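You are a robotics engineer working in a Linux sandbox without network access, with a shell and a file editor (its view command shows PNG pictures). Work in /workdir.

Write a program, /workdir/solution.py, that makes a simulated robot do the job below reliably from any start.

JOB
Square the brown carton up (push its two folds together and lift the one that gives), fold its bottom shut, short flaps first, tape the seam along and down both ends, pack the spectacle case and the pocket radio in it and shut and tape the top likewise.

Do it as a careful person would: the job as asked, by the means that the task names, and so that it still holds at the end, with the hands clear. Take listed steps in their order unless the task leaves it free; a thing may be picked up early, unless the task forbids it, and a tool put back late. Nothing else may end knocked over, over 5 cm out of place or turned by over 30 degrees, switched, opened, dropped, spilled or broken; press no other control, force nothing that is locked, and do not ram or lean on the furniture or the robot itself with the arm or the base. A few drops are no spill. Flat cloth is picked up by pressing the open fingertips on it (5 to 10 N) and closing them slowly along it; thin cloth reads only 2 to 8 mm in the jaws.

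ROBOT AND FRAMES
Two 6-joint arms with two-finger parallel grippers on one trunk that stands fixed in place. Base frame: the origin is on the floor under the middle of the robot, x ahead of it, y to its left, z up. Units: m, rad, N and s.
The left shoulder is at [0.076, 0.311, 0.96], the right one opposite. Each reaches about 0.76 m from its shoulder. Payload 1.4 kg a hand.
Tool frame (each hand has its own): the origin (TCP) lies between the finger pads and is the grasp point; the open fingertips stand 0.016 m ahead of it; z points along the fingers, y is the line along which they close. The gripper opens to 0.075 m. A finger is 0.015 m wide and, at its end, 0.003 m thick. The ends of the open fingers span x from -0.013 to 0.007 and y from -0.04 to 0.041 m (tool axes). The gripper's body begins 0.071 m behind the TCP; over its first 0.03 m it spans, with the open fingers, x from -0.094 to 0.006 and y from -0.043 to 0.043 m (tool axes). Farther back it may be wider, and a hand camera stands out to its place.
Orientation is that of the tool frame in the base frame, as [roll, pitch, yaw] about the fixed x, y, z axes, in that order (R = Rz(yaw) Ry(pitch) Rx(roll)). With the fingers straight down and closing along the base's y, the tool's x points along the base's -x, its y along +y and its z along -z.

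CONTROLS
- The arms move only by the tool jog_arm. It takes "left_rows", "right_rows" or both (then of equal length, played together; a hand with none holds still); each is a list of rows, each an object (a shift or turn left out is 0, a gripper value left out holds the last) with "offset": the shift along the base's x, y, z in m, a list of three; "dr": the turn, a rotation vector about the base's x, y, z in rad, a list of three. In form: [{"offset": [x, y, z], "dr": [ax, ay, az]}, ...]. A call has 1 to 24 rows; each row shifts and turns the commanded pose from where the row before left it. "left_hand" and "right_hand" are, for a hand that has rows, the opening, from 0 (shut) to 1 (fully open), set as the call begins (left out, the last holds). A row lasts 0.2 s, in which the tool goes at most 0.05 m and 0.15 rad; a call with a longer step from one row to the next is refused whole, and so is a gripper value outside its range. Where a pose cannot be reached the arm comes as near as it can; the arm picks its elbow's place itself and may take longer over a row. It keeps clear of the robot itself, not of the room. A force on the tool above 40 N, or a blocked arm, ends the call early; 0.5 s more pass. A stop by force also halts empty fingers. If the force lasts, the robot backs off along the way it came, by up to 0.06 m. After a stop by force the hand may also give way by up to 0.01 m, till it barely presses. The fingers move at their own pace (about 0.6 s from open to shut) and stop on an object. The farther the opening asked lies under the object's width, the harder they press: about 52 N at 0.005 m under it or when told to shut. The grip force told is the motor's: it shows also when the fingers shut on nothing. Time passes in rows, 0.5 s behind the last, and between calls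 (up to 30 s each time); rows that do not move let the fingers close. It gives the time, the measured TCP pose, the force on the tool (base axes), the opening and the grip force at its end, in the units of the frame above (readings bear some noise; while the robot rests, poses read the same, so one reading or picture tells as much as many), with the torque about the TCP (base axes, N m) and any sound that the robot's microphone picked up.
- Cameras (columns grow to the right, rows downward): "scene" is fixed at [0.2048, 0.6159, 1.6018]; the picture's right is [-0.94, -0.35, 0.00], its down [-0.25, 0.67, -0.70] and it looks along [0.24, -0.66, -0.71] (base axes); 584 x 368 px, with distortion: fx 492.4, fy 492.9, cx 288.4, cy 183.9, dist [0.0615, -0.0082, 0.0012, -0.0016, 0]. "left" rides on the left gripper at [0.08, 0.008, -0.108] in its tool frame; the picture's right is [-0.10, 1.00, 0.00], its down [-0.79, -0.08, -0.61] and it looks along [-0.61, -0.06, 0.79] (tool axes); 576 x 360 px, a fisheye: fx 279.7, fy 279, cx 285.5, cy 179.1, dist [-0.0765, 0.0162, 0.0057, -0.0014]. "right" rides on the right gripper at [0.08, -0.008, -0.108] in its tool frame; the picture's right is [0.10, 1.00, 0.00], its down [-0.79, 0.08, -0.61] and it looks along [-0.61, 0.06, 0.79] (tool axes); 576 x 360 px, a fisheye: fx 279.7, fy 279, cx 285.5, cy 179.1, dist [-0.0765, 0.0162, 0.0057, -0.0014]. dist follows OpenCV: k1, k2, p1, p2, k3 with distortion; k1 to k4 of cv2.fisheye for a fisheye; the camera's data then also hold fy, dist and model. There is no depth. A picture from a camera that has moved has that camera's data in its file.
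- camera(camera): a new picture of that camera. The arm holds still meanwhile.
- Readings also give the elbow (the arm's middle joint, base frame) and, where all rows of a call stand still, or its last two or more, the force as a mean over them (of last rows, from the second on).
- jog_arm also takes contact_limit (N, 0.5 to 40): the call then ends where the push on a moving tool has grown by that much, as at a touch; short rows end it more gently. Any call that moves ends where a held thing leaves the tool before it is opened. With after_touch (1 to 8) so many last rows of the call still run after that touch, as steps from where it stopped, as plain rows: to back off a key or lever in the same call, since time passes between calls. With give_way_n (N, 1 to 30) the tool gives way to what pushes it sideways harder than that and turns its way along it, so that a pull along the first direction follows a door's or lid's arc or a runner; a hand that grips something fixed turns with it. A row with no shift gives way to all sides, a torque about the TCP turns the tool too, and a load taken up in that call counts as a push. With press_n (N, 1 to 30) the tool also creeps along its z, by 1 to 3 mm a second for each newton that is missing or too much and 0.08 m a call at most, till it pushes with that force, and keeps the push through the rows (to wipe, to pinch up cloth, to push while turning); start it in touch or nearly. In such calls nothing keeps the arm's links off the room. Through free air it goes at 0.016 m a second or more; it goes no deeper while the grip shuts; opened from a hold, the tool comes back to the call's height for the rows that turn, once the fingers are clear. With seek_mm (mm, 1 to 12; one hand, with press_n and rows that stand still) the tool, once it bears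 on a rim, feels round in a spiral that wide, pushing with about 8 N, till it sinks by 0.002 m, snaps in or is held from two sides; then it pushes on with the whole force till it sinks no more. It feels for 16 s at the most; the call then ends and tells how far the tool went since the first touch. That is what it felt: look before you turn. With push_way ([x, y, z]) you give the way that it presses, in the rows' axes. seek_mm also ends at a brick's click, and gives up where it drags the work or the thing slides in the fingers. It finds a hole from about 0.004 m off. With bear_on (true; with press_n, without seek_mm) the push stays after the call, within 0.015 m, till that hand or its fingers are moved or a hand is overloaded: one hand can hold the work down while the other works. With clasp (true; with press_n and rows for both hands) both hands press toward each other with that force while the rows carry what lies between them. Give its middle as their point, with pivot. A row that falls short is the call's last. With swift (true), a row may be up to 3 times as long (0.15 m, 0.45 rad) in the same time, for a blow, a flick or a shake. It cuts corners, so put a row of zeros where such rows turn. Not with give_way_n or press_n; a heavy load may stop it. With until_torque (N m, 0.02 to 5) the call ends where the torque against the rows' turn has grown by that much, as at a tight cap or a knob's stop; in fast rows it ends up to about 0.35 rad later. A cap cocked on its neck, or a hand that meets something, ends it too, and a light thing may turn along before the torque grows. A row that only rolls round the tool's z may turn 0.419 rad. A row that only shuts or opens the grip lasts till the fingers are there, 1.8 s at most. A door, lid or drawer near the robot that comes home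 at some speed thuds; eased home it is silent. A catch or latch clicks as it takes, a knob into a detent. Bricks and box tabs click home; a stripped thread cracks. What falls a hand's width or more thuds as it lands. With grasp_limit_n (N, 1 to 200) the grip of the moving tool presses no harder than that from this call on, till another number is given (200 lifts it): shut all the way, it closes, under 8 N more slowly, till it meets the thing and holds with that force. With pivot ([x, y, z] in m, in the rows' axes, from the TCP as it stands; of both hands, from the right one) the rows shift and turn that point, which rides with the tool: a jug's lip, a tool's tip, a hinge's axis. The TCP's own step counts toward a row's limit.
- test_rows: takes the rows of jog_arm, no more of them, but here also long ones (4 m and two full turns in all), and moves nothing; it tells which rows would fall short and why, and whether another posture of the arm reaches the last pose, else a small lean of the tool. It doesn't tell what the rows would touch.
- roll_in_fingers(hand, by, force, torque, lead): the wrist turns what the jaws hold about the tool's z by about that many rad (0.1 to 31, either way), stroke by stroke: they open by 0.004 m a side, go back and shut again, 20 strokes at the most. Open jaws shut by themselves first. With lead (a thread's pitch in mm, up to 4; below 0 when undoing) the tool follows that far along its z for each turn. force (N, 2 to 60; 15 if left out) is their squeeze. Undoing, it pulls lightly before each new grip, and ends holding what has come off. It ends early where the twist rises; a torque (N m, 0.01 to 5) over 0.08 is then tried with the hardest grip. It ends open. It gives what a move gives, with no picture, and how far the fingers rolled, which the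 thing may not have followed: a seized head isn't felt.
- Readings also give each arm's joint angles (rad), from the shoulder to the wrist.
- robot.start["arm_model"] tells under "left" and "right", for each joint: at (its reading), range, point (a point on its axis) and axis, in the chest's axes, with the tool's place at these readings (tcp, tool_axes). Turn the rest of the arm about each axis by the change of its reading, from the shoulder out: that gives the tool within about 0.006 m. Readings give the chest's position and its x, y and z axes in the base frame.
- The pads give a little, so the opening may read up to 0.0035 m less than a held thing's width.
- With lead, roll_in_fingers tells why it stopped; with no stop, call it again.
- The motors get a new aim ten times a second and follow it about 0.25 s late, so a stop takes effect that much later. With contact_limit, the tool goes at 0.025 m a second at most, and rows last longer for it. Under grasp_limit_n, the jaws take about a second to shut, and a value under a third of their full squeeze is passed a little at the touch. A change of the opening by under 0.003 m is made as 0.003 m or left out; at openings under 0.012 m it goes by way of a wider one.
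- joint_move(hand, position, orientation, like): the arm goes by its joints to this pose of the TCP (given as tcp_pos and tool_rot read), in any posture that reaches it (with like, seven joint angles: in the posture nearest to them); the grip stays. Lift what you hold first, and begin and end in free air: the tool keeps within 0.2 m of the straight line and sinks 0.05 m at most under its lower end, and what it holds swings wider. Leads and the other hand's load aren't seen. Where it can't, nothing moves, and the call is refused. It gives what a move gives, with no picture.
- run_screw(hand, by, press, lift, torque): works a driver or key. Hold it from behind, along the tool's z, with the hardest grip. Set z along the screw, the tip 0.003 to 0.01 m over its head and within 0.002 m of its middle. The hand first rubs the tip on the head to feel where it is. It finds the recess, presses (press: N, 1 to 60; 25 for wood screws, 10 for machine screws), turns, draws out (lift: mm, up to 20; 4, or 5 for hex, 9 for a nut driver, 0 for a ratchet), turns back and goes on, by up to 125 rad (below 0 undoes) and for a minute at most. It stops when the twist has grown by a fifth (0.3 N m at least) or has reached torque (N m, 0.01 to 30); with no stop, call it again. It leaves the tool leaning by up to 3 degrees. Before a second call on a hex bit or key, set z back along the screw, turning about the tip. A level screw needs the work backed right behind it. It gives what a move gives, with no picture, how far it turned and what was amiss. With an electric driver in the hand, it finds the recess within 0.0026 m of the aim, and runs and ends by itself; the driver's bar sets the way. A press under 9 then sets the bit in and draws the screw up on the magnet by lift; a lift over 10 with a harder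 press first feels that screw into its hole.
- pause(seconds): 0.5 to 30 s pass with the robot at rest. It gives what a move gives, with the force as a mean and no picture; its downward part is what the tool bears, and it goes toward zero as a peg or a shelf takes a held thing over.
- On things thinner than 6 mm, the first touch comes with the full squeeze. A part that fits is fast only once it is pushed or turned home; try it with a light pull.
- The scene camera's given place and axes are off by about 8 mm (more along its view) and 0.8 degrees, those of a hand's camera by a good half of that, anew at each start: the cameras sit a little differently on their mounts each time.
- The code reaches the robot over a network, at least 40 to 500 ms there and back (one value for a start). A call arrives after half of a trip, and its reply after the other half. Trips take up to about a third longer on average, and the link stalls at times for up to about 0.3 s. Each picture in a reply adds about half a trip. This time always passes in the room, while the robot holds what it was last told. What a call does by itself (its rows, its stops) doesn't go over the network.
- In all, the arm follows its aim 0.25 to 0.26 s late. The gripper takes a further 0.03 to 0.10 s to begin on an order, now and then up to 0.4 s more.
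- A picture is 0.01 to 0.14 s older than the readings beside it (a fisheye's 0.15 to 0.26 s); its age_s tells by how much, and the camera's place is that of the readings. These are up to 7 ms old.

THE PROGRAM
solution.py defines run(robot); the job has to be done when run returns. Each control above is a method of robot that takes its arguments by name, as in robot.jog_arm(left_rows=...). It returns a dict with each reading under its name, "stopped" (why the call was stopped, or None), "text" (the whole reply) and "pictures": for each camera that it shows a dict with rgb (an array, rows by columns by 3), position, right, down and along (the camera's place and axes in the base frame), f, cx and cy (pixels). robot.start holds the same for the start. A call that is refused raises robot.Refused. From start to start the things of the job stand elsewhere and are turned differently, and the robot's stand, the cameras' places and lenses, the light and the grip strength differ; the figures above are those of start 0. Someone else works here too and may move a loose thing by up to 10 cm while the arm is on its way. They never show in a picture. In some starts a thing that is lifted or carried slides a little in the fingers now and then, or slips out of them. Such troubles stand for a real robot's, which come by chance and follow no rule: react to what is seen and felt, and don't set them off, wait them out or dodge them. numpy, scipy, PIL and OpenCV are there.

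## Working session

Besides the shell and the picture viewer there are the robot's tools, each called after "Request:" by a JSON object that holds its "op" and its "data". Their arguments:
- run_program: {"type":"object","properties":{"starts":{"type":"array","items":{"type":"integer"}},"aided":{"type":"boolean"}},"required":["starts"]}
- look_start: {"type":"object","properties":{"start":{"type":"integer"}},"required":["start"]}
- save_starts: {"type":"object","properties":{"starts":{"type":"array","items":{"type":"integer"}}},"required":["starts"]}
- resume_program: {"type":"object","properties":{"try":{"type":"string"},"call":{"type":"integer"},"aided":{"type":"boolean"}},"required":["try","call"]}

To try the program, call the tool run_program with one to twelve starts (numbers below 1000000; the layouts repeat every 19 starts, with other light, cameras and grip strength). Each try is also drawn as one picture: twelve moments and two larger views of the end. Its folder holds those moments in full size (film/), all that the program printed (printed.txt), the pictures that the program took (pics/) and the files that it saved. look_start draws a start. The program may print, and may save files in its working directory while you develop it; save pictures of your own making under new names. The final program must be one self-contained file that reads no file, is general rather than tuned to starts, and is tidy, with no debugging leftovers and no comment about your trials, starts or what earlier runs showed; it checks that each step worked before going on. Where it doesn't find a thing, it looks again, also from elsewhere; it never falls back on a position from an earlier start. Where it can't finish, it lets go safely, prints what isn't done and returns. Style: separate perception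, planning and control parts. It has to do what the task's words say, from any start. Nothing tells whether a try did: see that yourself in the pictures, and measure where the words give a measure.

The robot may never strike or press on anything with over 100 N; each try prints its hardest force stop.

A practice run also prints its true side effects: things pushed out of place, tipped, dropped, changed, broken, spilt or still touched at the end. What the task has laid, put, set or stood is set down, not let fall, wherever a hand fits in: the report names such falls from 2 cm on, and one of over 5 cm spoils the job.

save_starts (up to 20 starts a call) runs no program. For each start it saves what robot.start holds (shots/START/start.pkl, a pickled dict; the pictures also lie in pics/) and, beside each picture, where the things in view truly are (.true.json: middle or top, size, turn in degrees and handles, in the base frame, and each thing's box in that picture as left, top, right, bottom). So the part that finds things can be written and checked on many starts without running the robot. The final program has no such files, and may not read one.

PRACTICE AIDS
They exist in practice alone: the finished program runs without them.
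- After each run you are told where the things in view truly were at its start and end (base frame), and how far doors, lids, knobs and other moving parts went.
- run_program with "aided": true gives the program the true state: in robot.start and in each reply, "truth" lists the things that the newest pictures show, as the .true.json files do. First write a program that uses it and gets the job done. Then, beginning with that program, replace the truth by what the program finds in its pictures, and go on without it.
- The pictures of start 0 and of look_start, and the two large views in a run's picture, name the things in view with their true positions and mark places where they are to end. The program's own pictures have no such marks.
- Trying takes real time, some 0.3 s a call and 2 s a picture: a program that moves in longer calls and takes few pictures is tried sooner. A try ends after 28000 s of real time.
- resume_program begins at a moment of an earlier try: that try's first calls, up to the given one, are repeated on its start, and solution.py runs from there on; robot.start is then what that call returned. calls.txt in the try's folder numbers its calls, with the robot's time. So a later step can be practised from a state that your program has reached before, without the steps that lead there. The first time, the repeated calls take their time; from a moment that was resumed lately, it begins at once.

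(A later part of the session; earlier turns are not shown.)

```bash
cd /workdir; cat dev/src/6_control.py; sed -n 255,272p dev/src/7_skills.py
```

```text
# ======================================================================================================================
# Control
# ======================================================================================================================
class Arms:
    """Drives the soft arms. Their commands lead the aims by what the wanted force, the load and friction take."""
    MOST_BIAS, MOST_LEAD = np.array([0.04, 0.04, 0.04, 0.1, 0.1, 0.1]), 0.115

    def __init__(self, robot, calibration):
        self.robot, self.calibration, self.reading = robot, calibration, robot.start
        self.command = {hand: read_pose(self.reading, hand) for hand in HANDS}
        self.aim = {hand: Aim(*self.pose(hand), at=ZERO) for hand in HANDS}
        self.bias = {hand: np.zeros(6) for hand in HANDS}
        self.load = {hand: None for hand in HANDS}
        self.sounds = ''

    def pose(self, hand):
        offsets, shift = self.calibration.offsets(hand)
        tcp, axes = ARMS[hand].pose(read_joints(self.reading, hand) + offsets)
        return tcp + shift, axes

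    def point(self, hand, at=TIP):
        tcp, axes = self.pose(hand)
        return tcp + axes @ at

    def joints(self, hand):
        return ARMS[hand].solve(*self.pose(hand))[0]

    def gap(self, hand):
        return self.reading[hand + '_finger_gap']

    def shape(self, hand, gap=0.0):
        """Spheres round the hand and what it carries, in the tool frame."""
        return self.load[hand].shape() if self.load[hand] else hand_spheres(max(gap, self.gap(hand)))

    def spheres(self, hand):
        return ARMS[hand].spheres(self.joints(hand), self.shape(hand))

    def held(self, hand):
        return self.load[hand].held(*self.pose(hand))

    def call(self, control, **arguments):
        try:
            reply = getattr(self.robot, control)(**arguments)
        except self.robot.Refused as refusal:
            raise Trouble(f'the robot refused a call: {refusal}') from None
        if 'left_tcp_pos' in reply:
            self.reading = reply
        self.sounds += str(reply.get('heard', ''))
        return reply

    def wait(self, seconds):
        self.call('pause', seconds=seconds)

    def follow(self, paths, step, **options):
        """Takes the commands of the hands through their lists of poses, in rows of at most `step`."""
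        rows = {hand: [] for hand in paths}
        last = {hand: self.command[hand] for hand in paths}
        for poses in zip(*paths.values()):
            moves = [(tcp - last[hand][0], turn_between(last[hand][1], axes)) for hand, (tcp, axes) in zip(paths, poses)]
            count = int(max(max(norm(shift) / step, norm(turn) / 0.145) for shift, turn in moves)) + 1
            for hand, (shift, turn) in zip(paths, moves):
                rows[hand] += [{'offset': (shift / count).tolist(), 'dr': (turn / count).tolist()}] * count
            last = dict(zip(paths, poses))
        for first in range(0, max(map(len, rows.values())), 24):
            reply = self.call('jog_arm', **{hand + '_rows': rows[hand][first:first + 24] for hand in rows}, **options)
            if reply['stopped'] or any('out of reach' in key for key in reply):
                for hand in HANDS if reply['stopped'] else paths:
                    self.command[hand] = read_pose(self.reading, hand)
                raise Halted(reply['stopped'] or 'a pose was out of reach')
        self.command.update(last)

    def lead(self, hand, aim):
        """The command that brings the tool to an aim."""
        arm, load = ARMS[hand], self.load[hand]
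        offsets, shift = self.calibration.offsets(hand)
        q = arm.solve(*aim.moved(-shift).pose())[0]
        ahead = self.bias[hand] - offsets + arm.lead(q, aim.at, aim.bearable(hand, self.MOST_LEAD).force)
        if load:
            ahead = ahead + arm.lead(q, load.in_tool(load.kind.MASS_CENTRE), load.kind.WEIGHT * UP)
        return arm.pose(np.clip(q + ahead, arm.LOW + 0.01, arm.HIGH - 0.01))

    def send(self, aims, step=0.02, **options):
        """Moves each hand through its list of aims. Gives how far each is off its last aim."""
        self.aim.update({hand: path[-1] for hand, path in aims.items()})
        self.follow({hand: [self.lead(hand, aim) for aim in path] for hand, path in aims.items()}, step, **options)
        return {hand: self.point(hand, path[-1].at) - path[-1].point for hand, path in aims.items()}

    def learn(self, hand, excused=ZERO):
        """Takes most of the hand's error into its commands, but for the part that is due to what it touches."""
        wanted = ARMS[hand].solve(*self.aim[hand].moved(excused).pose())[0]
        self.bias[hand] = np.clip(self.bias[hand] + 0.7 * (wanted - self.joints(hand)), -self.MOST_BIAS, self.MOST_BIAS)

    def sweep(self, aims_at, values, step=0.02):
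        """Moves the hands through the aims that a function gives them for each of the values."""
        stations = [aims_at(value) for value in values]
        return self.send({hand: [aims[hand] for aims in stations] for hand in stations[0]}, step)

    def track(self, aims_at, values, step=0.02, feel=ZERO):
        """Sweeps and learns; in the direction `feel` the hands' places are left to what they touch."""
        errors = self.sweep(aims_at, values, step)
        for hand, error in errors.items():
            self.learn(hand, feel * (error @ feel))
        return errors

    def reach(self, aims, step=0.02, within=0.003):
        """Goes straight to one aim for each hand, in free air, and trims."""
        for _ in range(3):
            errors = self.track(lambda _: aims, range(2), step)
            if max(norm(error) for error in errors.values()) < within:
                break

    def grip(self, hand, gap, rows=5, **options):
        self.follow({hand: [self.command[hand]] * rows}, 0.01, **{hand + '_hand': gap / OPEN}, **options)

    def travel(self, hand, aim, boxes, gap=None):
        """Goes to an aim round the boxes and the other arm; the fingers go to `gap` on the way."""
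        arm, here = ARMS[hand], self.joints(hand)
        goal, margin = arm.solve(*aim.pose())
        way = route(arm, here, goal, self.shape(hand, gap or 0.0), boxes, self.spheres(OTHER[hand]))
        if margin < 0 or way is None:
            raise Trouble(f'the {hand} hand finds no way to {aim.point.round(2)}')
        path = []
        for there in way:
            tcp, axes = arm.pose(np.linspace(here, there, 11))
            rows = max(norm(np.diff(tcp, axis=0)).max() / 0.04, norm(turn_between(axes[:-1], axes[1:])).max() / 0.125)
            path += [Aim(*arm.pose(q), at=ZERO) for q in np.linspace(here, there, int(10 * rows) + 2)[1:]]
            here = there
        self.bias[hand] = np.zeros(6)
        self.send({hand: path[:-1] + [aim]}, 0.048, **({} if gap is None else {hand + '_hand': gap / OPEN}))


class Roller:
    """Runs the tape gun's roller over a carton by feel. `felt` is how far the carton has proved to be off its place."""

    def __init__(self, arms, seam):
        self.arms, self.seam, self.felt = arms, seam, ZERO

    def roll(self, *stations, feel=ZERO, step=0.01):
        """Rolls through the stations, feeling for the carton in the direction `feel`. Gives the sounds on the way."""
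        def aims_at(station):
            aim = self.seam.rolling(*station)
            return {'right': aim.moved(self.felt, aim.force)}

        self.arms.sounds = ''
        error = self.arms.track(aims_at, stations * (2 if len(stations) == 1 else 1), step, feel)['right']
        self.felt = self.felt + feel * np.clip(error @ feel, -0.008, 0.008)
        note('roll', stations[-1], error @ self.seam.carton.axes, self.felt @ self.seam.carton.axes, self.arms.sounds)
        return self.arms.sounds

    def roll_each(self, stations, **options):
        return ''.join(self.roll(station, **options) for station in stations)


class Eyes:
    """Takes the pictures and keeps the world up to date with them."""

    def __init__(self, arms, world):
        self.arms, self.world, self.calibration, self.tints = arms, world, arms.calibration, {}

    def view(self, name, picture, reading):
        joints = {hand: read_joints(reading, hand) for hand in HANDS}
        robot = np.vstack([ARMS[hand].spheres(joints[hand], hand_spheres(reading[hand + '_finger_gap'])) for hand in HANDS])
        view = View(name, picture, joints.get(name), robot, self.tints.get(name))
        self.tints[name] = view.tint
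        return self.calibration.correct(view)

    def shoot(self, names=HANDS + ('scene',)):
        self.arms.wait(0.5)
        return [self.view(name, self.arms.call('camera', camera=name)['pictures'][name], self.arms.reading)
                for name in names]

    def first_views(self):
        """New views and those from the start; the open fingers in them tell where the hands' cameras sit."""
        start = self.arms.robot.start
        views = self.shoot()
        views += [self.view(name, picture, start) for name, picture in start['pictures'].items()]
        for hand in HANDS:
            self.calibration.mount[hand] = mount_shift(hand, [view for view in views if view.name == hand])
        return [self.calibration.correct(view) for view in views]

    def survey(self, views):
        """Looks for all things anywhere on the table. Tells whether those of the job were found."""
        things = [search(views, Carton(0.48, -0.2, -90, corner=2), (0.2, 0.35, 90))[0],
                  search(views, Gun(0.48, -0.45, 0), (0.2, 0.45, 180))[0]]
        for view in views:
            if view.name in HANDS:
                align(view, things)
        sightings = self.calibration.fit(views, things, [], (14, 10, 7, 5, 3, 3))
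        self.calibration.learn(sightings[0])
        things = [sighting.thing for sighting in sightings]
        views = [self.calibration.correct(view) for view in views]
        radio = search(views, Radio(0.48, 0.15, 0), (0.2, 0.3, 90))[0]
        things += [radio, search(views, Case(radio.x, radio.y, radio.yaw), (0.2, 0.2, 90))[0]]
        sightings = self.calibration.fit(views, things, [])
        self.calibration.learn(sightings[0])
        carton, gun, radio, case = (sighting.thing for sighting in sightings)
        tray = search(views, Tray(*(radio.place + case.place)[:2] / 2, case.yaw), (0.06, 0.06, 30))[0]
        leaflet = search(views, Leaflet(0.7, -0.15, -90), (0.18, 0.3, 40))[0]
        carton = carton.at(carton.place, wrap(carton.yaw + 90, 180) - 90)
        for thing in (carton, gun.at(gun.place, wrap(gun.yaw)), radio, case, tray, leaflet):
            self.world.put(thing)
        self.world.front = front_edge(views)
        note('survey', [s.agreement for s in sightings], self.world.things, self.world.front)
        return all(sighting.agreement > 0.45 for sighting in sightings)

    def sighting(self, views, guess, screens, spread=None):
        """Fits a thing to the views, after a search within a spread if one is given."""
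        views = [self.calibration.correct(view) for view in views]
        guess = search(views, guess, spread)[0] if spread else guess
        return self.calibration.fit(views, [guess], screens, (20, 14, 9, 6, 4, 3))[0]

    def locate(self, name, views):
        """Fits a thing where it should be, else near there, in each state that it may be in. Tells if it was found."""
        guesses, screens = (self.world.things[name], *self.world.otherwise[name]), self.world.obstacles(name)
        screens += [box for hand in HANDS if self.arms.load[hand] for box in self.arms.held(hand).parts()]
        found = []
        for spread in (None, (0.12, 0.12, 35)):
            found += [self.sighting(views, guess, screens, spread) for guess in guesses]
            best = max(found, key=lambda sighting: sighting.agreement * (sighting.doubt < 0.009))
            note('locate', name, found[-len(guesses):])
            if best.agreement > 0.78:
                break
        if best.agreement < 0.55 or best.doubt >= 0.009:
            return False
        self.calibration.learn(best)
        self.world.put(best.thing)
        return True

    def locate_load(self, hand, views):
        """Finds how a thing sits in the fingers. Tells whether it was seen."""
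        reaches = (30, 20, 14, 9, 6, 4, 3)
        held, agreement, _, _ = self.calibration.fit(views, [self.arms.held(hand)], self.world.obstacles(), reaches)[0]
        tcp, axes = self.arms.pose(hand)
        note('load', agreement, (tcp - held.centre) @ held.axes - self.arms.load[hand].point, np.degrees(turn_between(held.axes.T @ axes, self.arms.load[hand].axes)))
        if agreement > 0.5:
            self.arms.load[hand] = Grasp(held.kind, (tcp - held.centre) @ held.axes, held.axes.T @ axes)
        return agreement > 0.5


                self.arms.learn(hand, side * wider * along)
        self.arms.sweep(lambda off: aims_at(1, off), [1e-4, 0.015, 0.035])

    def shift(self, target):
        """Slides the standing carton to another place."""
        def way(carton, share):
            there = carton.toward(target, share)
            return there.centre - (0.0 if carton.shut else 0.015) * UP, there.yaw, there.hull()

        stops = np.linspace(0, 1, 2 + int(self.world.carton.apart(target) / 0.025))
        self.clasp(way, lambda carton: carton.toward(target, 1), [*stops[1:], 1], 7.0 if self.world.carton.shut else 5.0)

    def tip_over(self):
        """Turns the standing carton away from the robot till it lies on a long wall.

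        The hands turn with it, and keep its lower edge just off the table even if it trails them.
        """
        def way(carton, share):
```

```bash
cd /workdir; cat dev/src/5_planning.py | sed -n 1,330p
```

```text
# ======================================================================================================================
# Planning
# ======================================================================================================================
@dataclass(frozen=True, eq=False)
class Aim:
    """The tool's point `at` (in its own frame) is to be at `point`, pushing with `force`."""
    point: np.ndarray
    axes: np.ndarray
    force: np.ndarray = field(default_factory=ZERO.copy)
    at: np.ndarray = field(default_factory=TIP.copy)

    def pose(self):
        return self.point - self.axes @ self.at, self.axes

    def moved(self, shift, force=ZERO):
        return Aim(self.point + shift, self.axes, force, self.at)

    def bearable(self, hand, most):
        """The aim with no more force than a command that leads by `most` gives; a longer lead counts as a block."""
        arm = ARMS[hand]
        q = arm.solve(*self.pose())[0]
        lead = norm(arm.pose(q + arm.lead(q, self.at, self.force))[0] - arm.pose(q)[0])
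        return self.moved(ZERO, self.force * most / max(lead, most))


def poses_of(aims):
    return tuple(map(np.array, zip(*(aim.pose() for aim in aims))))


def room(spheres, boxes, other=None):
    """The free distance round each sphere: to the table, the trunk, the boxes and the other arm's spheres."""
    centres = spheres[..., :3]
    free = np.minimum(centres[..., 2] - TABLE, box_distance(centres, boxes + [TRUNK]))
    if other is not None:
        free = np.minimum(free, sphere_distance(centres, other) - np.minimum(1.5 * spheres[..., 3], 0.025))
    return free - spheres[..., 3]


def route(arm, start, goal, shape, boxes, other):
    """Joint angles to pass through on the way to the goal, or None. Near its ends the way may be as tight as they."""
    levers = np.array([0.45, 0.45, 0.35, 0.2, 0.2, 0.08])
    steps = np.linspace(0, 1, 17)[:, None]
    rng = np.random.default_rng(0)

    def far(a, b):
        return norm((a - b) * levers)

    def free(q):
        return room(arm.spheres(q, shape), boxes, other).min(-1)

    at_start, at_goal = free(start) - 0.002, free(goal) - 0.002

    def clear(q):
        need = np.minimum(0.03, np.minimum(at_start + 0.15 * far(q, start), at_goal + 0.15 * far(q, goal)))
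        return (free(q) >= need) & (arm.solve(*arm.pose(q))[1] > 0)

    def joined(a, b):
        return clear(a[..., None, :] + (b - a)[..., None, :] * steps[1:-1]).all(-1)

    if joined(start, goal):
        return [goal]
    firsts = seconds = np.empty((0, 6))
    for spread in (0.2, 0.35, 0.5, 0.6, 0.8, 0.8):
        vias = start + (goal - start) * rng.random((200, 1)) + spread * rng.normal(size=(200, 6))
        vias = np.clip(vias, arm.LOW + 0.1, arm.HIGH - 0.1)
        vias = vias[clear(vias)]
        out, home = joined(start, vias), joined(goal, vias)
        if (out & home).any():
            vias = vias[out & home]
            return [vias[np.argmin(far(vias, start) + far(vias, goal))], goal]
        firsts, seconds = np.vstack([firsts, vias[out]]), np.vstack([seconds, vias[home]])
        if len(firsts) and len(seconds):
            length = far(firsts, start)[:, None] + far(firsts[:, None], seconds) + far(seconds, goal)
            i, j = np.unravel_index(np.argsort(length, axis=None)[:120], length.shape)
            good = np.flatnonzero(joined(firsts[i], seconds[j]))
            if len(good):
                return [firsts[i[good[0]]], seconds[j[good[0]]], goal]
    return None


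def way_out(hand, tcp, axes, shape, boxes, other):
    """The shift that gets a hand clear of what it touches: back along its fingers and up, unless that is barred."""
    arm, liked = ARMS[hand], unit(0.7 * UP - axes[:, 2])

    def score(ways):
        q, margin = arm.solve(tcp + unit(ways)[:, None] * np.array([[0.015], [0.035], [0.06]]), axes)
        free = np.minimum(room(arm.spheres(q, shape), boxes, other).min(-1), 0.025)
        return free.mean(-1) / 0.01 + np.minimum(10 * margin.min(-1), 1) + unit(ways) @ liked

    return 0.06 * unit(maximise(score, liked, [0.6] * 3, 48, 4)[1])


def viewpoint(hand, target, wanted, boxes, other):
    """An aim from which the hand's camera has the target in the free part of its picture, near the wanted place."""
    arm, place, shape = ARMS[hand], camera_mount(hand)[0], hand_spheres(OPEN)

    def poses(p):
        eye = wanted + p[:, :3]
        sight = unit(target - eye)
        axes = frame(sight, unit(arm.base - target) * [1, 1, 0] - 0.5 * UP) @ about(2, p[:, 3]) @ about(1, 0.3 + p[:, 4])
        return eye - axes @ place, axes

    def score(p):
        q, margin = arm.solve(*poses(p))
        ease = np.minimum(margin / 0.2, room(arm.spheres(q, shape), boxes, other).min(-1) / 0.045)
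        return np.minimum(ease, 1) - 2 * norm(p[:, :3]) - 0.05 * np.abs(p[:, 3]) - 6 * p[:, 4] ** 2

    tcp, axes = poses(maximise(score, np.zeros(5), [0.05, 0.05, 0.05, 0.5, 0.06])[1][None])
    return Aim(tcp[0], axes[0], at=ZERO)


def ease(hand, tcp, axes, scenes, shape, other=None):
    """How easily a hand takes a row of poses, each among its own boxes: 1 is ample, below 0 it cannot."""
    q, margin = ARMS[hand].solve(tcp, axes)
    spheres = ARMS[hand].spheres(q, shape)
    free = np.stack([room(spheres[..., k, :, :], boxes, other) for k, boxes in enumerate(scenes)], -2)
    from_tips = np.r_[norm((shape[:, :3] - TIP) * [1, 0, 1]), np.ones(len(Arm.LINK_RADII))]
    return np.minimum(np.minimum(margin / 0.35, (free / np.minimum(0.25 * from_tips, 0.02)).min(-1)), 1.2)


def overall(eases):
    return eases.min(-1) + 0.1 * eases.mean(-1)


ATTITUDES = np.array([tool(yaw, tilt, roll) for yaw in range(0, 360, 20) for tilt in (10, 28, 46, 64, 80)
                      for roll in range(0, 360, 30)])


def attitude(hand, points, shares, scenes, other=None, tilt=90, spin=ZERO):
    """The easiest axes for a shut hand whose tip goes through the points, as a function of the share of the way.

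    On the way the hand turns by about the rotation vector `spin`. Also gives how easy it is.
    """
    points, shape = np.array(points), hand_spheres(0)

    def rate(axes):
        eases = ease(hand, points - axes @ TIP, axes, scenes, shape, other)
        return overall(eases - 3 * np.maximum(cos(tilt) + axes[..., 2, 2], 0))

    def varied(seed, p, shares):
        turn = (p[..., None, 3:] + spin / 2) * (2 * np.clip(shares, 0, 1)[:, None] - 1)
        return turned(turn) @ turned(p[..., None, :3]) @ seed

    tried = varied(ATTITUDES[:, None], np.zeros(6), shares)
    reached = np.argsort(-ARMS[hand].solve(points - tried @ TIP, tried)[1].min(-1))[:300]
    seeds, scores, best = ATTITUDES[reached], rate(tried[reached]), []
    for _ in range(3):
        seed = seeds[np.argmax(scores)]
        scores[(seeds * seed).sum((1, 2)) > 2.2] = -np.inf
        best.append((*maximise(lambda p: rate(varied(seed, p, shares)) - (0.15 + 0.7 * norm(spin)) * norm(p[:, 3:]),
                               np.zeros(6), [0.2] * 3 + [0.12] * 3), seed))
    score, p, seed = max(best, key=lambda found: found[0])
    note('attitude', hand, score, np.degrees(2 * p[3:] + spin))
    return (lambda share: varied(seed, p, [share])[0]), score


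def footing(carton, world):
    """How well a carton is placed: 1 if it is well on the table and clear of the other things, below 0 if it is not."""
    hull = carton.hull()[0]
    inside = carton.x - world.front - (0.06 if carton.lying or carton.shut else np.abs(hull.axes[0]) @ hull.half - 0.025)
    return min(inside, *(plan_distance(hull, box) for box in world.surroundings() + world.reserved)) / 0.018


class Squaring:
    """The aims that raise the walls of a lying carton. The left fingertips stand on the table, a little way off its left
    fold; the right ones push it up to them and drive its other fold.
    """
    TIP_CORNERS = lattice((-0.013, 0.007), (-0.003, 0.003), 0.016)
    PRISING_ATTITUDES = ((30, 28, 15), (50, 25, 10), (65, 22, 0))

    def __init__(self, carton, prising_attitude=PRISING_ATTITUDES[0]):
        self.carton, self.along, self.prising_attitude = carton, carton.along, np.array(prising_attitude)
        self.left_fold = carton.place + TABLE * UP - (HALF_LENGTH + HALF_WIDTH * cos(carton.corner) + 0.013) * self.along
        for self.left_swing in (10, -8, -18):
            if ARMS['left'].solve(*self.backing(0).pose())[1] > 0.4:
                break
        for self.right_swing in (0, 10, 20, 30):
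            if ARMS['right'].solve(*self.ramping(12, 0.042).pose())[1] > 0.25:
                break

    def right_fold(self, corner):
        return self.left_fold + 2 * (HALF_LENGTH + HALF_WIDTH * cos(corner)) * self.along + 2 * HALF_WIDTH * sin(corner) * UP

    def raised(self, corner):
        """The carton with its left fold where it is and its walls at another angle."""
        place = self.left_fold + (HALF_LENGTH + HALF_WIDTH * cos(corner)) * self.along
        return replace(self.carton.at(place, self.carton.yaw), corner=corner)

    def nudge(self, point, side, swing, tilt, lean, force):
        """The tips' lowest corner is at the point's height and their leading corner over it."""
        axes = tool(self.carton.yaw + 90 - side * swing, tilt) @ about(0, np.radians(side * lean))
        corners = self.TIP_CORNERS @ axes.T
        leading = corners[np.argmax(corners @ (side * self.along + 0.3 * UP))]
        return Aim(point - [leading[0], leading[1], corners[:, 2].min()] + axes @ TIP, axes, force)

    def backing(self, corner, off=0.0, up=0.0, force=ZERO):
        point = self.left_fold - off * self.along + up * UP
        return self.nudge(point, 1, self.left_swing, 5, np.interp(corner, [20, 90], [33, 42]), force)

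    def prising(self, corner, off=0.0, up=0.002, force=ZERO):
        """The tips' corner on the right fold, low enough for a push toward the left fold to lift it."""
        share = np.clip((corner - 15) / 30, 0, 1)
        point = self.right_fold(corner) + off * self.along + (up - 0.005 * min(1, corner / 10)) * UP
        return self.nudge(point, -1, *((1 - share) * self.prising_attitude + share * np.array([0, 32, 42])), force)

    def ramping(self, corner, off=0.0, up=0.0, force=ZERO):
        """The sloping back of the shut fingers under the raised right fold."""
        lean, back = np.interp(corner, [12, 95, 125], [28, 0, -5]), heading(self.carton.yaw - self.right_swing)
        axes = frame(-UP * cos(lean) - back * sin(lean) + (0.3 + self.right_swing / 150) * self.carton.across, back)
        point = self.right_fold(corner) + (off + 0.002) * self.along + (2 * CARD + up) * UP
        return Aim(point, axes, force, np.array([-0.031, 0, -0.001]))

    def ease(self, boxes):
        stations = {'left': [self.backing(0, 0.008), self.backing(90)],
                    'right': [self.prising(0, 0.034), self.prising(14, 0.035), self.ramping(12, 0.04), self.ramping(50),
                              self.ramping(90), self.ramping(135)]}
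        worst = np.inf
        for hand, aims in stations.items():
            q, margin = ARMS[hand].solve(*poses_of(aims))
            spheres = ARMS[hand].spheres(q, hand_spheres(0))
            free = box_distance(spheres[..., :3], boxes + [TRUNK]) - spheres[..., 3]
            worst = min(worst, margin.min() / 0.25, free.min() / 0.015)
        return min(worst, 1) + (self.left_swing - self.right_swing) / 300


def squaring_place(world):
    """The nearest place at which the flat carton can be squared with ease."""
    carton, boxes = world.carton, world.surroundings()
    standing = folding_place(Carton(0, 0, 0, lying=False), world)

    def rate(x, y, yaw):
        there = carton.at((x, y), yaw)
        squaring, way = Squaring(there), norm(there.place - carton.place) + 0.003 * abs(yaw - carton.yaw)
        upending = Upending(squaring.raised(90), standing).ease(np.array([Upending.PINCH]), boxes, 3)[0]
        return min(squaring.ease(boxes), footing(there, world), upending + 0.2) - 0.8 * way

    score, best = maximise(lambda p: np.array([rate(*row) for row in p]), [min(carton.x, 0.48), carton.y, -90],
                           [0.025, 0.03, 8], 40, 6)
    note('squaring place', score, best, rate(carton.x, carton.y, carton.yaw), Squaring(carton.at(best, best[2])).left_swing, Squaring(carton.at(best, best[2])).right_swing)
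    return carton if rate(carton.x, carton.y, carton.yaw) > score - 0.3 else carton.at(best, best[2])


def pinching(centre, axes, wall, angle, slant, side, reach):
    """The TCP and the tool's axes for fingers astride a long flap of a carton with that middle and those axes.

    The fingers slant to the right in the flap's plane; they are `side` along the flap and `reach` from its hinge.
    """
    out = OUTWARD[wall][1]
    flap = about(0, np.radians(out * angle))
    point = np.stack(np.broadcast_arrays(side, out * CARD / 2, reach), -1)
    own = [0, out * HALF_WIDTH, HALF_HEIGHT] + np.einsum('...ij,...j->...i', flap, point)
    return centre + own @ axes.T, axes @ flap @ about(1, np.radians(180 - slant))


class Upending:
    """How the left hand stands a lying carton up: by its upper flap, about its far lower edge, just above the table.

    A pinch is given by the fingers' slant in the flap's plane, their place along the flap and the flap's first bend.
    """
    GAP, REACH, PINCH = 0.044, 0.053, (56, -0.01, 17)

    def __init__(self, carton, target, pinch=None):
        self.carton, self.target, self.pinch = carton, target, pinch

    def pose(self, share):
        """The carton's middle and axes."""
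        carton, target = self.carton, self.target
        start, end = carton.place + carton.depth * carton.across, target.place - SIDE * target.across
        moved = np.interp(share, [0.1, 0.75], [0, 1])
        edge = start + moved * (end - start) + (TABLE + np.interp(share, [0, 0.1, 0.8, 1], [0, 0.018, 0.018, 0])) * UP
        axes = yawed(carton.toward(target, moved).yaw) @ about(0, np.radians(np.interp(share, [0.03, 0.9], [90, 0])))
        return edge + axes @ [0, SIDE, carton.depth], axes

    def tool_pose(self, share, back, pinch):
        """The TCP and the tool's axes for rows of pinches; the bend also makes up for the carton's sag on the way."""
        slant, side, bend = np.moveaxis(np.clip(pinch, (0, -0.05, 0), (75, 0.05, 18)), -1, 0)
        bend = bend * np.interp(share, [0, 0.3], [1, 0]) + np.interp(share, [0, 0.3, 0.85, 1], [0, 6, 8, 0])
        return pinching(*self.pose(share), FAR, -bend, slant, side - back / 2, self.REACH + back)

    def aim(self, share, back=0.0, force=ZERO):
        return Aim(*self.tool_pose(share, back, self.pinch), force, ZERO)

    def astride(self, back):
        """The open fingers on either side of the unbent flap."""
        return Aim(self.tool_pose(0, back, self.pinch * [1, 1, 0.3])[0], self.aim(0).axes, at=ZERO)

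    def ease(self, pinches, boxes, count=None):
        """How easy each of the pinches is, over the whole way or its first stations."""
        stations = ((0, 0.06), (0, 0), (0.3, 0), (0.6, 0), (0.85, 0), (1, 0), (1, 0.06))[:count]
        parts = [part for number, part in enumerate(self.carton.own_parts()) if number not in (3 * FAR, 3 * FAR + 1)]
        scenes = [boxes + placed(parts, *self.pose(share)) for share, _ in stations]
        tcp, axes = (np.stack(part, 1) for part in zip(*(self.tool_pose(*at, pinches) for at in stations)))
        return overall(np.minimum(ease('left', tcp, axes, scenes, hand_spheres(self.GAP)), 1))

    def choose_pinch(self, boxes):
        score, self.pinch = maximise(lambda pinches: self.ease(pinches, boxes) - np.abs(pinches) @ [0, 4, 0.01],
                                     self.PINCH, (10, 0.015, 5), 40, 5)
        note('upending', score, self.pinch * [1, 1000, 1])
        return self


class Creasing:
    """How the left hand bends a long flap in by its left corner. That takes no push, so the carton stays where it is."""
    GAP, DEEPEST, RESTING = 0.036, 62, 32

    def __init__(self, carton, wall, slant=None):
        self.carton, self.wall, self.slant = carton, wall, slant

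    def tool_pose(self, angle, back, slant):
        return pinching(self.carton.centre, self.carton.axes, self.wall, angle, slant, -0.092 - back * sin(slant),
                        0.055 + back * cos(slant))

    def aim(self, angle, back=0.0, force=ZERO):
        return Aim(*self.tool_pose(angle, back, self.slant), force, ZERO)

    def choose_slant(self, boxes, other):
        stations, slants = ((0, 0.06), (0, 0), (30, 0), (self.DEEPEST, 0), (self.RESTING, 0.06)), np.arange(40, 91, 2.0)
        boxes = boxes + [part for number, part in enumerate(self.carton.parts()) if number != 3 * self.wall + 1]
        tcp, axes = (np.stack(part, 1) for part in zip(*(self.tool_pose(*at, slants) for at in stations)))
        scores = overall(ease('left', tcp, axes, [boxes] * len(stations), hand_spheres(CARD), other))
        note('creasing', scores.max(), slants[np.argmax(scores)])
        self.slant = slants[np.argmax(scores)]
        return self


@dataclass(frozen=True, eq=False)
class Grasp:
    """How the tool sits on a kind of thing: the TCP and the tool's axes in the thing's own frame."""
    kind: type
    point: np.ndarray
```

```bash
cd /workdir; cat dev/src/5_planning.py | sed -n 330,630p
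```

```text
    point: np.ndarray
    axes: np.ndarray

    @property
    def opening(self):
        return min(self.kind.width + 0.035, OPEN)

    def in_tool(self, points):
        return (points - self.point) @ self.axes

    def shape(self):
        """Spheres round the hand and the thing, in the tool frame."""
        spheres = self.kind.own_spheres()
        spheres[:, :3] = self.in_tool(spheres[:, :3])
        return np.vstack([hand_spheres(self.kind.width), spheres])

    def held(self, tcp, axes):
        """The thing in a hand with that pose."""
        return Held(self.kind, tcp + axes @ self.in_tool(ZERO), axes @ self.axes.T)

    def on(self, thing, up=0.0, force=ZERO):
        """The aim that holds the thing where it is, or above that."""
        return Aim(thing.centre + up * UP, thing.axes @ self.axes, force, self.in_tool(ZERO))

    def skewed(self, hand, thing, boxes):
        """The grasp, turned as little as will let the hand reach a thing; the closing fingers then turn the thing.

        Also gives how easy that is.
        """
        def axes(skews):
            return turned(np.radians(skews) @ np.eye(3)[[0, 2]]) @ self.axes

        def rate(skews):
            tcp = thing.centre + thing.axes @ self.point + np.outer((0, 0.08), UP)
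            eases = ease(hand, tcp, np.stack([thing.axes @ axes(skews)] * 2, 1), [boxes] * 2, hand_spheres(self.opening))
            return np.minimum(eases.min(-1), 0.55) - norm(skews) / 50

        score, skew = maximise(rate, (0, 0), (10, 10), 40, 5)
        return replace(self, axes=axes(skew)), score


CARRYINGS = [Grasp(Gun, np.array([ahead, 0, 0]), tool(0, tilt)) for ahead, tilt in ((0, 20), (0.012, 31), (0.02, 41))]
TAPING = Grasp(Gun, np.array([0.028, 0, 0.002]), tool(0, 14, 180))


class Seam:
    """The way of the tape over a standing carton, from its right end to its left.

    A station is the roller's place along the carton and above its top, and the dip of the gun's nose.
    """
    WALL, OVER, LOW = END + Gun.ROLLER_RADIUS, Gun.ROLLER_RADIUS, -0.045
    START = [(0.175, -0.01, 80), (0.155, LOW, 80), (WALL, LOW, 80), (WALL, 0.0, 80), (0.07, OVER, 79)]
    MIDDLE = [(0.03, OVER, 52), (-0.02, OVER, 40)]
    FINISH = [(-0.07, OVER, 35), (-0.11, OVER, 30), (-WALL, -0.01, 28), (-WALL, LOW, 28), (-WALL, LOW, 56)]
    HOLDS = np.array([(along, 0.058, swing, tilt, roll) for along in (-0.085, -0.04) for swing in (-50, -43, -36)
                      for tilt in (50, 56, 62) for roll in (42, 57, 72)])

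    def __init__(self, carton, grasp=TAPING):
        self.carton, self.along, self.grasp, self.aside = carton, carton.along, grasp, 0.05 * carton.across + 0.02 * UP
        self.tilt = np.interp(norm((carton.top - ARMS['left'].base) * [1, 1, 0]) + 0.3 * (carton.top[2] - 0.905),
                              [0.58, 0.7], [38, 60])

    def rolling(self, along, up, dip, push=0.0, lift=0.0):
        gun = frame(-self.carton.across, self.along * cos(dip) - UP * sin(dip))
        return Aim(self.carton.top + along * self.along + up * UP, gun @ self.grasp.axes,
                   push * self.along + lift * UP, self.grasp.in_tool(Gun.ROLLER))

    def pressing(self, up=0.0, force=ZERO):
        """The left hand's open fingers on both long flaps."""
        return Aim(self.carton.top - 0.025 * self.along + up * UP, tool(self.carton.yaw, self.tilt), force)

    def swept(self, stations):
        """Spheres round the right arm and the gun at the stations."""
        q = ARMS['right'].solve(*poses_of([self.rolling(*station) for station in stations]))[0]
        return ARMS['right'].spheres(q, self.grasp.shape()).reshape(-1, 4)

    def ease(self, boxes):
        aims = [self.rolling(*station) for station in self.START + self.MIDDLE + self.FINISH]
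        taping = ease('right', *poses_of(aims), [boxes] * len(aims), self.grasp.shape())
        pressing = ease('left', *poses_of([self.pressing(), self.pressing(0.07)]), [boxes] * 2, hand_spheres(0.05),
                        self.swept(self.START[:-1]))
        return min(taping.min(), pressing.min(), self.steadying_ease(boxes)(self.HOLDS).max() + 0.3)

    def steadying_ease(self, boxes):
        """A function that rates rows of holds on the top: the tip's place along and across, its swing, tilt and roll."""
        carton, shape = self.carton, hand_spheres(0)
        stations = ((ZERO, self.swept(self.FINISH)), (self.aside, self.swept(self.START[-1:] + self.MIDDLE)))

        def rate(holds):
            points, axes = self.holds(holds)
            eases = [ease('left', (points + shift - axes @ TIP)[:, None], axes[:, None], [boxes + carton.hull()], shape, other)
                     for shift, other in stations]
            return np.minimum(np.min(eases, 0)[:, 0], 1) - np.abs(holds[:, :2]) @ [1, 2]

        return rate

    def holds(self, holds):
        offsets = np.clip(holds[:, :2], [-0.09, 0], [0.07, 0.062])
        points = self.carton.top + offsets @ np.array([self.along, self.carton.across]) + 0.002 * UP
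        return points, tool(self.carton.yaw + holds[:, 2], holds[:, 3], holds[:, 4])

    def steadying(self, boxes):
        """Where the left fingertips can hold the carton down, near its middle and clear of the tape gun's finish."""
        rate = self.steadying_ease(boxes)
        score, best = maximise(rate, self.HOLDS[np.argmax(rate(self.HOLDS))], [0.02, 0.01, 8, 6, 15], 64, 8)
        points, axes = self.holds(best[None])
        note('steadying', score, best)
        return Aim(points[0], axes[0])


class Stroke(namedtuple('Stroke', 'wall side angle hold', defaults=[0])):
    """A fingertip's push on a flap: how far aside from its middle, and to which angle.

    With `hold`, the flap comes to lie on something at about that angle, and the tip then bears on it that much harder.
    """

    def angle_at(self, carton, bend):
        return min(carton.flaps[self.wall] + bend, self.angle)

    def touch(self, carton, bend, off=0.0):
        """The fingertip's place when the flap is bent by so much, and the flap's normal."""
        angle = self.angle_at(carton, bend)
        reach = np.interp(angle, [0, 50, 140], [0.064, 0.058, 0.042 if self.wall < NEAR else 0.052])
        point, normal = carton.on_flap(self.wall, angle, reach, self.side)
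        return point + off * normal, normal

    def holds(self, carton, bend):
        return self.hold > 0 and carton.flaps[self.wall] + bend > self.angle + 1

    def force(self, carton, bend):
        """The push on the flap; on an upright one it also bears down, which keeps the carton from sliding."""
        angle, normal = self.angle_at(carton, bend), self.touch(carton, bend)[1]
        push = np.interp(angle - carton.flaps[self.wall], [0, 25, 100, 150], [1, 3, 3.5, 5]) * (1 if self.wall < NEAR else 1.8)
        return -push * (normal + 0.25 * max(cos(angle), 0) * UP) - self.hold * self.holds(carton, bend) * UP


def full_bend(carton, strokes):
    return max(stroke.angle - carton.flaps[stroke.wall] for stroke in strokes.values())


def folding_attitude(hand, carton, strokes, boxes, other=None):
    """A hand's attitude for its stroke. Unless the other hand's spheres are given, it keeps to its half of the carton.

    A hand that is to hold a short flap leaves room for the far flap to be folded.
    """
    stroke, shares, offs = strokes[hand], (0, 0, 0.25, 0.5, 0.75, 1), (0.025, 0.004, 0.004, 0.004, 0.004, 0.004)
    if other is None:
        axes = yawed(carton.yaw - 45 * (stroke.wall >= NEAR))
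        boxes = boxes + [Box(carton.centre - SIDES[hand] * 0.096 * axes[:, 0], axes, np.array([0.1, 0.2, 0.4]))]
    bends = np.multiply(shares, full_bend(carton, {hand: stroke}))
    scenes = [boxes + carton.folded({s.wall: s.angle_at(carton, bend) for s in strokes.values()}).parts() for bend in bends]
    if stroke.hold and stroke.wall < NEAR:
        scenes[-1] += [carton.folded({FAR: angle}).parts()[3 * FAR + 1] for angle in (20, 35, 50, Creasing.DEEPEST)]
    return attitude(hand, [stroke.touch(carton, bend, off)[0] for bend, off in zip(bends, offs)], shares, scenes, other)


def easiest_strokes(carton, choices, boxes, others):
    """The first choice of strokes that is easy enough, else the easiest; and the hands' attitudes for it."""
    best = (-np.inf,)
    for strokes in choices:
        found = {hand: folding_attitude(hand, carton, strokes, boxes, others.get(hand)) for hand in strokes}
        score = min(score for _, score in found.values())
        note('strokes', list(strokes.values()), [score for _, score in found.values()])
        if score > best[0]:
            best = score, strokes, {hand: axes for hand, (axes, _) in found.items()}
        if score > 0.7:
            break
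    return best[1:]


def folding_place(carton, world):
    """Where, and how turned, both hands reach the standing carton's short flaps with ease."""
    def rate(x, y, yaw):
        return min(footing(carton.at((x, y), yaw), world), 1) - np.hypot(3 * (x - 0.42), 2 * (y + 0.13)) - 0.015 * abs(yaw + 80)

    score, best = maximise(lambda p: np.array([rate(*row) for row in p]), [0.44, -0.16, -80], [0.03, 0.05, 4], 48, 6)
    note('folding place', score, best)
    return carton.at(best, best[2])


def taping_place(carton, world):
    """Where, and how turned, the standing carton is best taped."""
    boxes = world.surroundings(Gun.name)
    shut = carton.folded(dict.fromkeys(range(4), 90))

    def rate(x, y, yaw):
        there = shut.at((x, y), yaw)
        placing = min(footing(there, world), (x - world.front - 0.07) / 0.02)
        return min(Seam(there).ease(boxes), placing, 1) - 1.5 * np.hypot(x - 0.44, y + 0.14) - 0.005 * abs(yaw + 47)

    score, best = maximise(lambda p: np.array([rate(*row) for row in p]), [0.46, -0.17, -49], [0.025, 0.04, 5], 32, 5)
    note('taping place', score, best)
    return carton.at(best, best[2])


def tipping_place(carton, world):
    """Where the standing carton is best tipped away from the robot."""
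    def rate(x, y, yaw):
        there = carton.at((x, y), yaw)
        lying = Carton(*(there.place + 0.04 * there.across)[:2], yaw, shut=True)
        edge = x - carton.depth * there.across[0] - END * abs(there.along[0]) - world.front
        placing = min(footing(there, world), footing(lying, world), edge / 0.02 + 2.5, 1)
        return placing - 2 * np.hypot(x - 0.43, y + 0.12) - 0.015 * abs(yaw + 78)

    score, best = maximise(lambda p: np.array([rate(*row) for row in p]), [0.45, -0.15, -78], [0.03, 0.04, 6], 48, 6)
    note('tipping place', score, best)
    return carton.at(best, best[2])


def carrying_for(guns, world):
    """The first grasp that takes the tape gun with ease at each of these places, else the easiest."""
    boxes = world.surroundings(Gun.name)
    return max(CARRYINGS, key=lambda grasp: round(min(grasp.skewed('right', gun, boxes)[1] for gun in guns), 2))


def parking_place(gun, carrying, work, world):
    """Where the tape gun can be laid down from the carrying grasp and taken in the taping grasp, clear of the work."""
    boxes, body = world.surroundings(Gun.name), Gun.own_spheres()[:, :3]

    def rate(x, y, yaw):
        there = gun.at((x, y), yaw)
        aims = [grasp.on(there, up) for grasp in (carrying, TAPING) for up in (0, 0.09)]
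        way = np.array([body @ yawed(on.yaw).T + on.centre for on in (gun.toward(there, t) for t in (0.3, 0.6, 1))])
        clear = min((norm((way[-1] - work.place)[:, :2]).min() - 0.17) / 0.05, box_distance(way, boxes).min() / 0.04,
                    (x - world.front - 0.02) / 0.04)
        eases = ease('right', *poses_of(aims), [boxes] * len(aims), hand_spheres(0.055))
        return min(eases.min(), clear, 1) - norm(there.place - gun.place) - 0.002 * abs(yaw - gun.yaw)

    score, best = maximise(lambda p: np.array([rate(*row) for row in p]), [gun.x - 0.03, -0.58, 55], [0.03, 0.05, 15], 48, 7)
    note('parking place', score, best)
    return gun.at(best, best[2])


def resting_place(home, carrying, world):
    """The place nearest to its own at which the tape gun can be laid down from a grasp."""
    boxes = world.surroundings(Gun.name)

    def rate(x, y, yaw):
        there = home.at((x, y), yaw)
        aims = [carrying.on(there, up) for up in (0, 0.08)]
        away = np.hypot(norm(there.place + 0.075 * there.along - home.place - 0.075 * home.along), 0.0015 * (yaw - home.yaw))
        return min(ease('right', *poses_of(aims), [boxes] * 2, hand_spheres(0.055)).min(), 0.45) - 6 * away

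    score, best = maximise(lambda p: np.array([rate(*row) for row in p]), [home.x, home.y, home.yaw], [0.015, 0.015, 8], 32, 5)
    note('resting place', score, best - [home.x, home.y, home.yaw])
    return home.at(best, best[2])


class Packing:
    """How the left hand stands an item in the carton: toward its right end, clear of the left flap's sweep.

    The item is gripped near that end, so that the hand's camera fits in too, and leans so that the fingers do.
    """
    BERTHS = {Case: (0.028, 0.023, 10, 0.038), Radio: (0.042, -0.032, -10, 0.025)}

    def __init__(self, kind, turn=0, tilt=41):
        self.kind, self.turn = kind, turn
        self.along, self.across, self.lean, ahead = self.BERTHS[kind]
        self.grasp = Grasp(kind, ahead * heading(turn) + (kind.half[2] - 0.013) * UP, tool(turn, tilt))

    def way(self, carton):
        """The item over the flaps, within them, and in its place."""
        stations = ((self.kind.half[0] - 0.093, 0.6, 0.187), (self.along, 0.8, 0.135), (self.along, 1, 2 * CARD + 0.002))
        return [self.kind(*(carton.place + along * carton.along + share * self.across * carton.across)[:2],
                          carton.yaw + self.turn, TABLE + up, share * self.lean * cos(self.turn))
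                for along, share, up in stations]

    def ease(self, stations, boxes):
        aims = [self.grasp.on(item) for item in stations]
        return ease('left', *poses_of(aims), [boxes] * len(aims), hand_spheres(self.kind.width + 0.01)).min()


def packing_for(item, world):
    """The way round, and the hand's tilt, at which the item is most easily taken and stood in the carton."""
    boxes = world.surroundings(item.name)

    def rate(packing):
        return round(min(packing.grasp.skewed('left', item, boxes)[1], packing.ease(packing.way(world.carton), boxes)), 2)

    packings = [Packing(type(item), turn, tilt) for tilt in (39, 44, 49) for turn in (0, 180)]
    note('packing for', [rate(packing) for packing in packings])
    return max(packings, key=rate)


def packing_place(carton, world):
    """Where the open carton is within easy reach of the left hand."""
    boxes = world.surroundings()

    def rate(x, y, yaw):
        there = carton.at((x, y), yaw)
        reach = min(Packing(kind).ease(Packing(kind).way(there), boxes) for kind in Packing.BERTHS)
        return min(reach, footing(there, world), 1) - 1.5 * np.hypot(x - 0.44, y + 0.12) - 0.005 * abs(yaw + 55)

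    score, best = maximise(lambda p: np.array([rate(*row) for row in p]), [0.42, -0.14, -55], [0.04, 0.05, 10], 48, 6)
    note('packing place', score, best)
    return carton.at(best, best[2])
```

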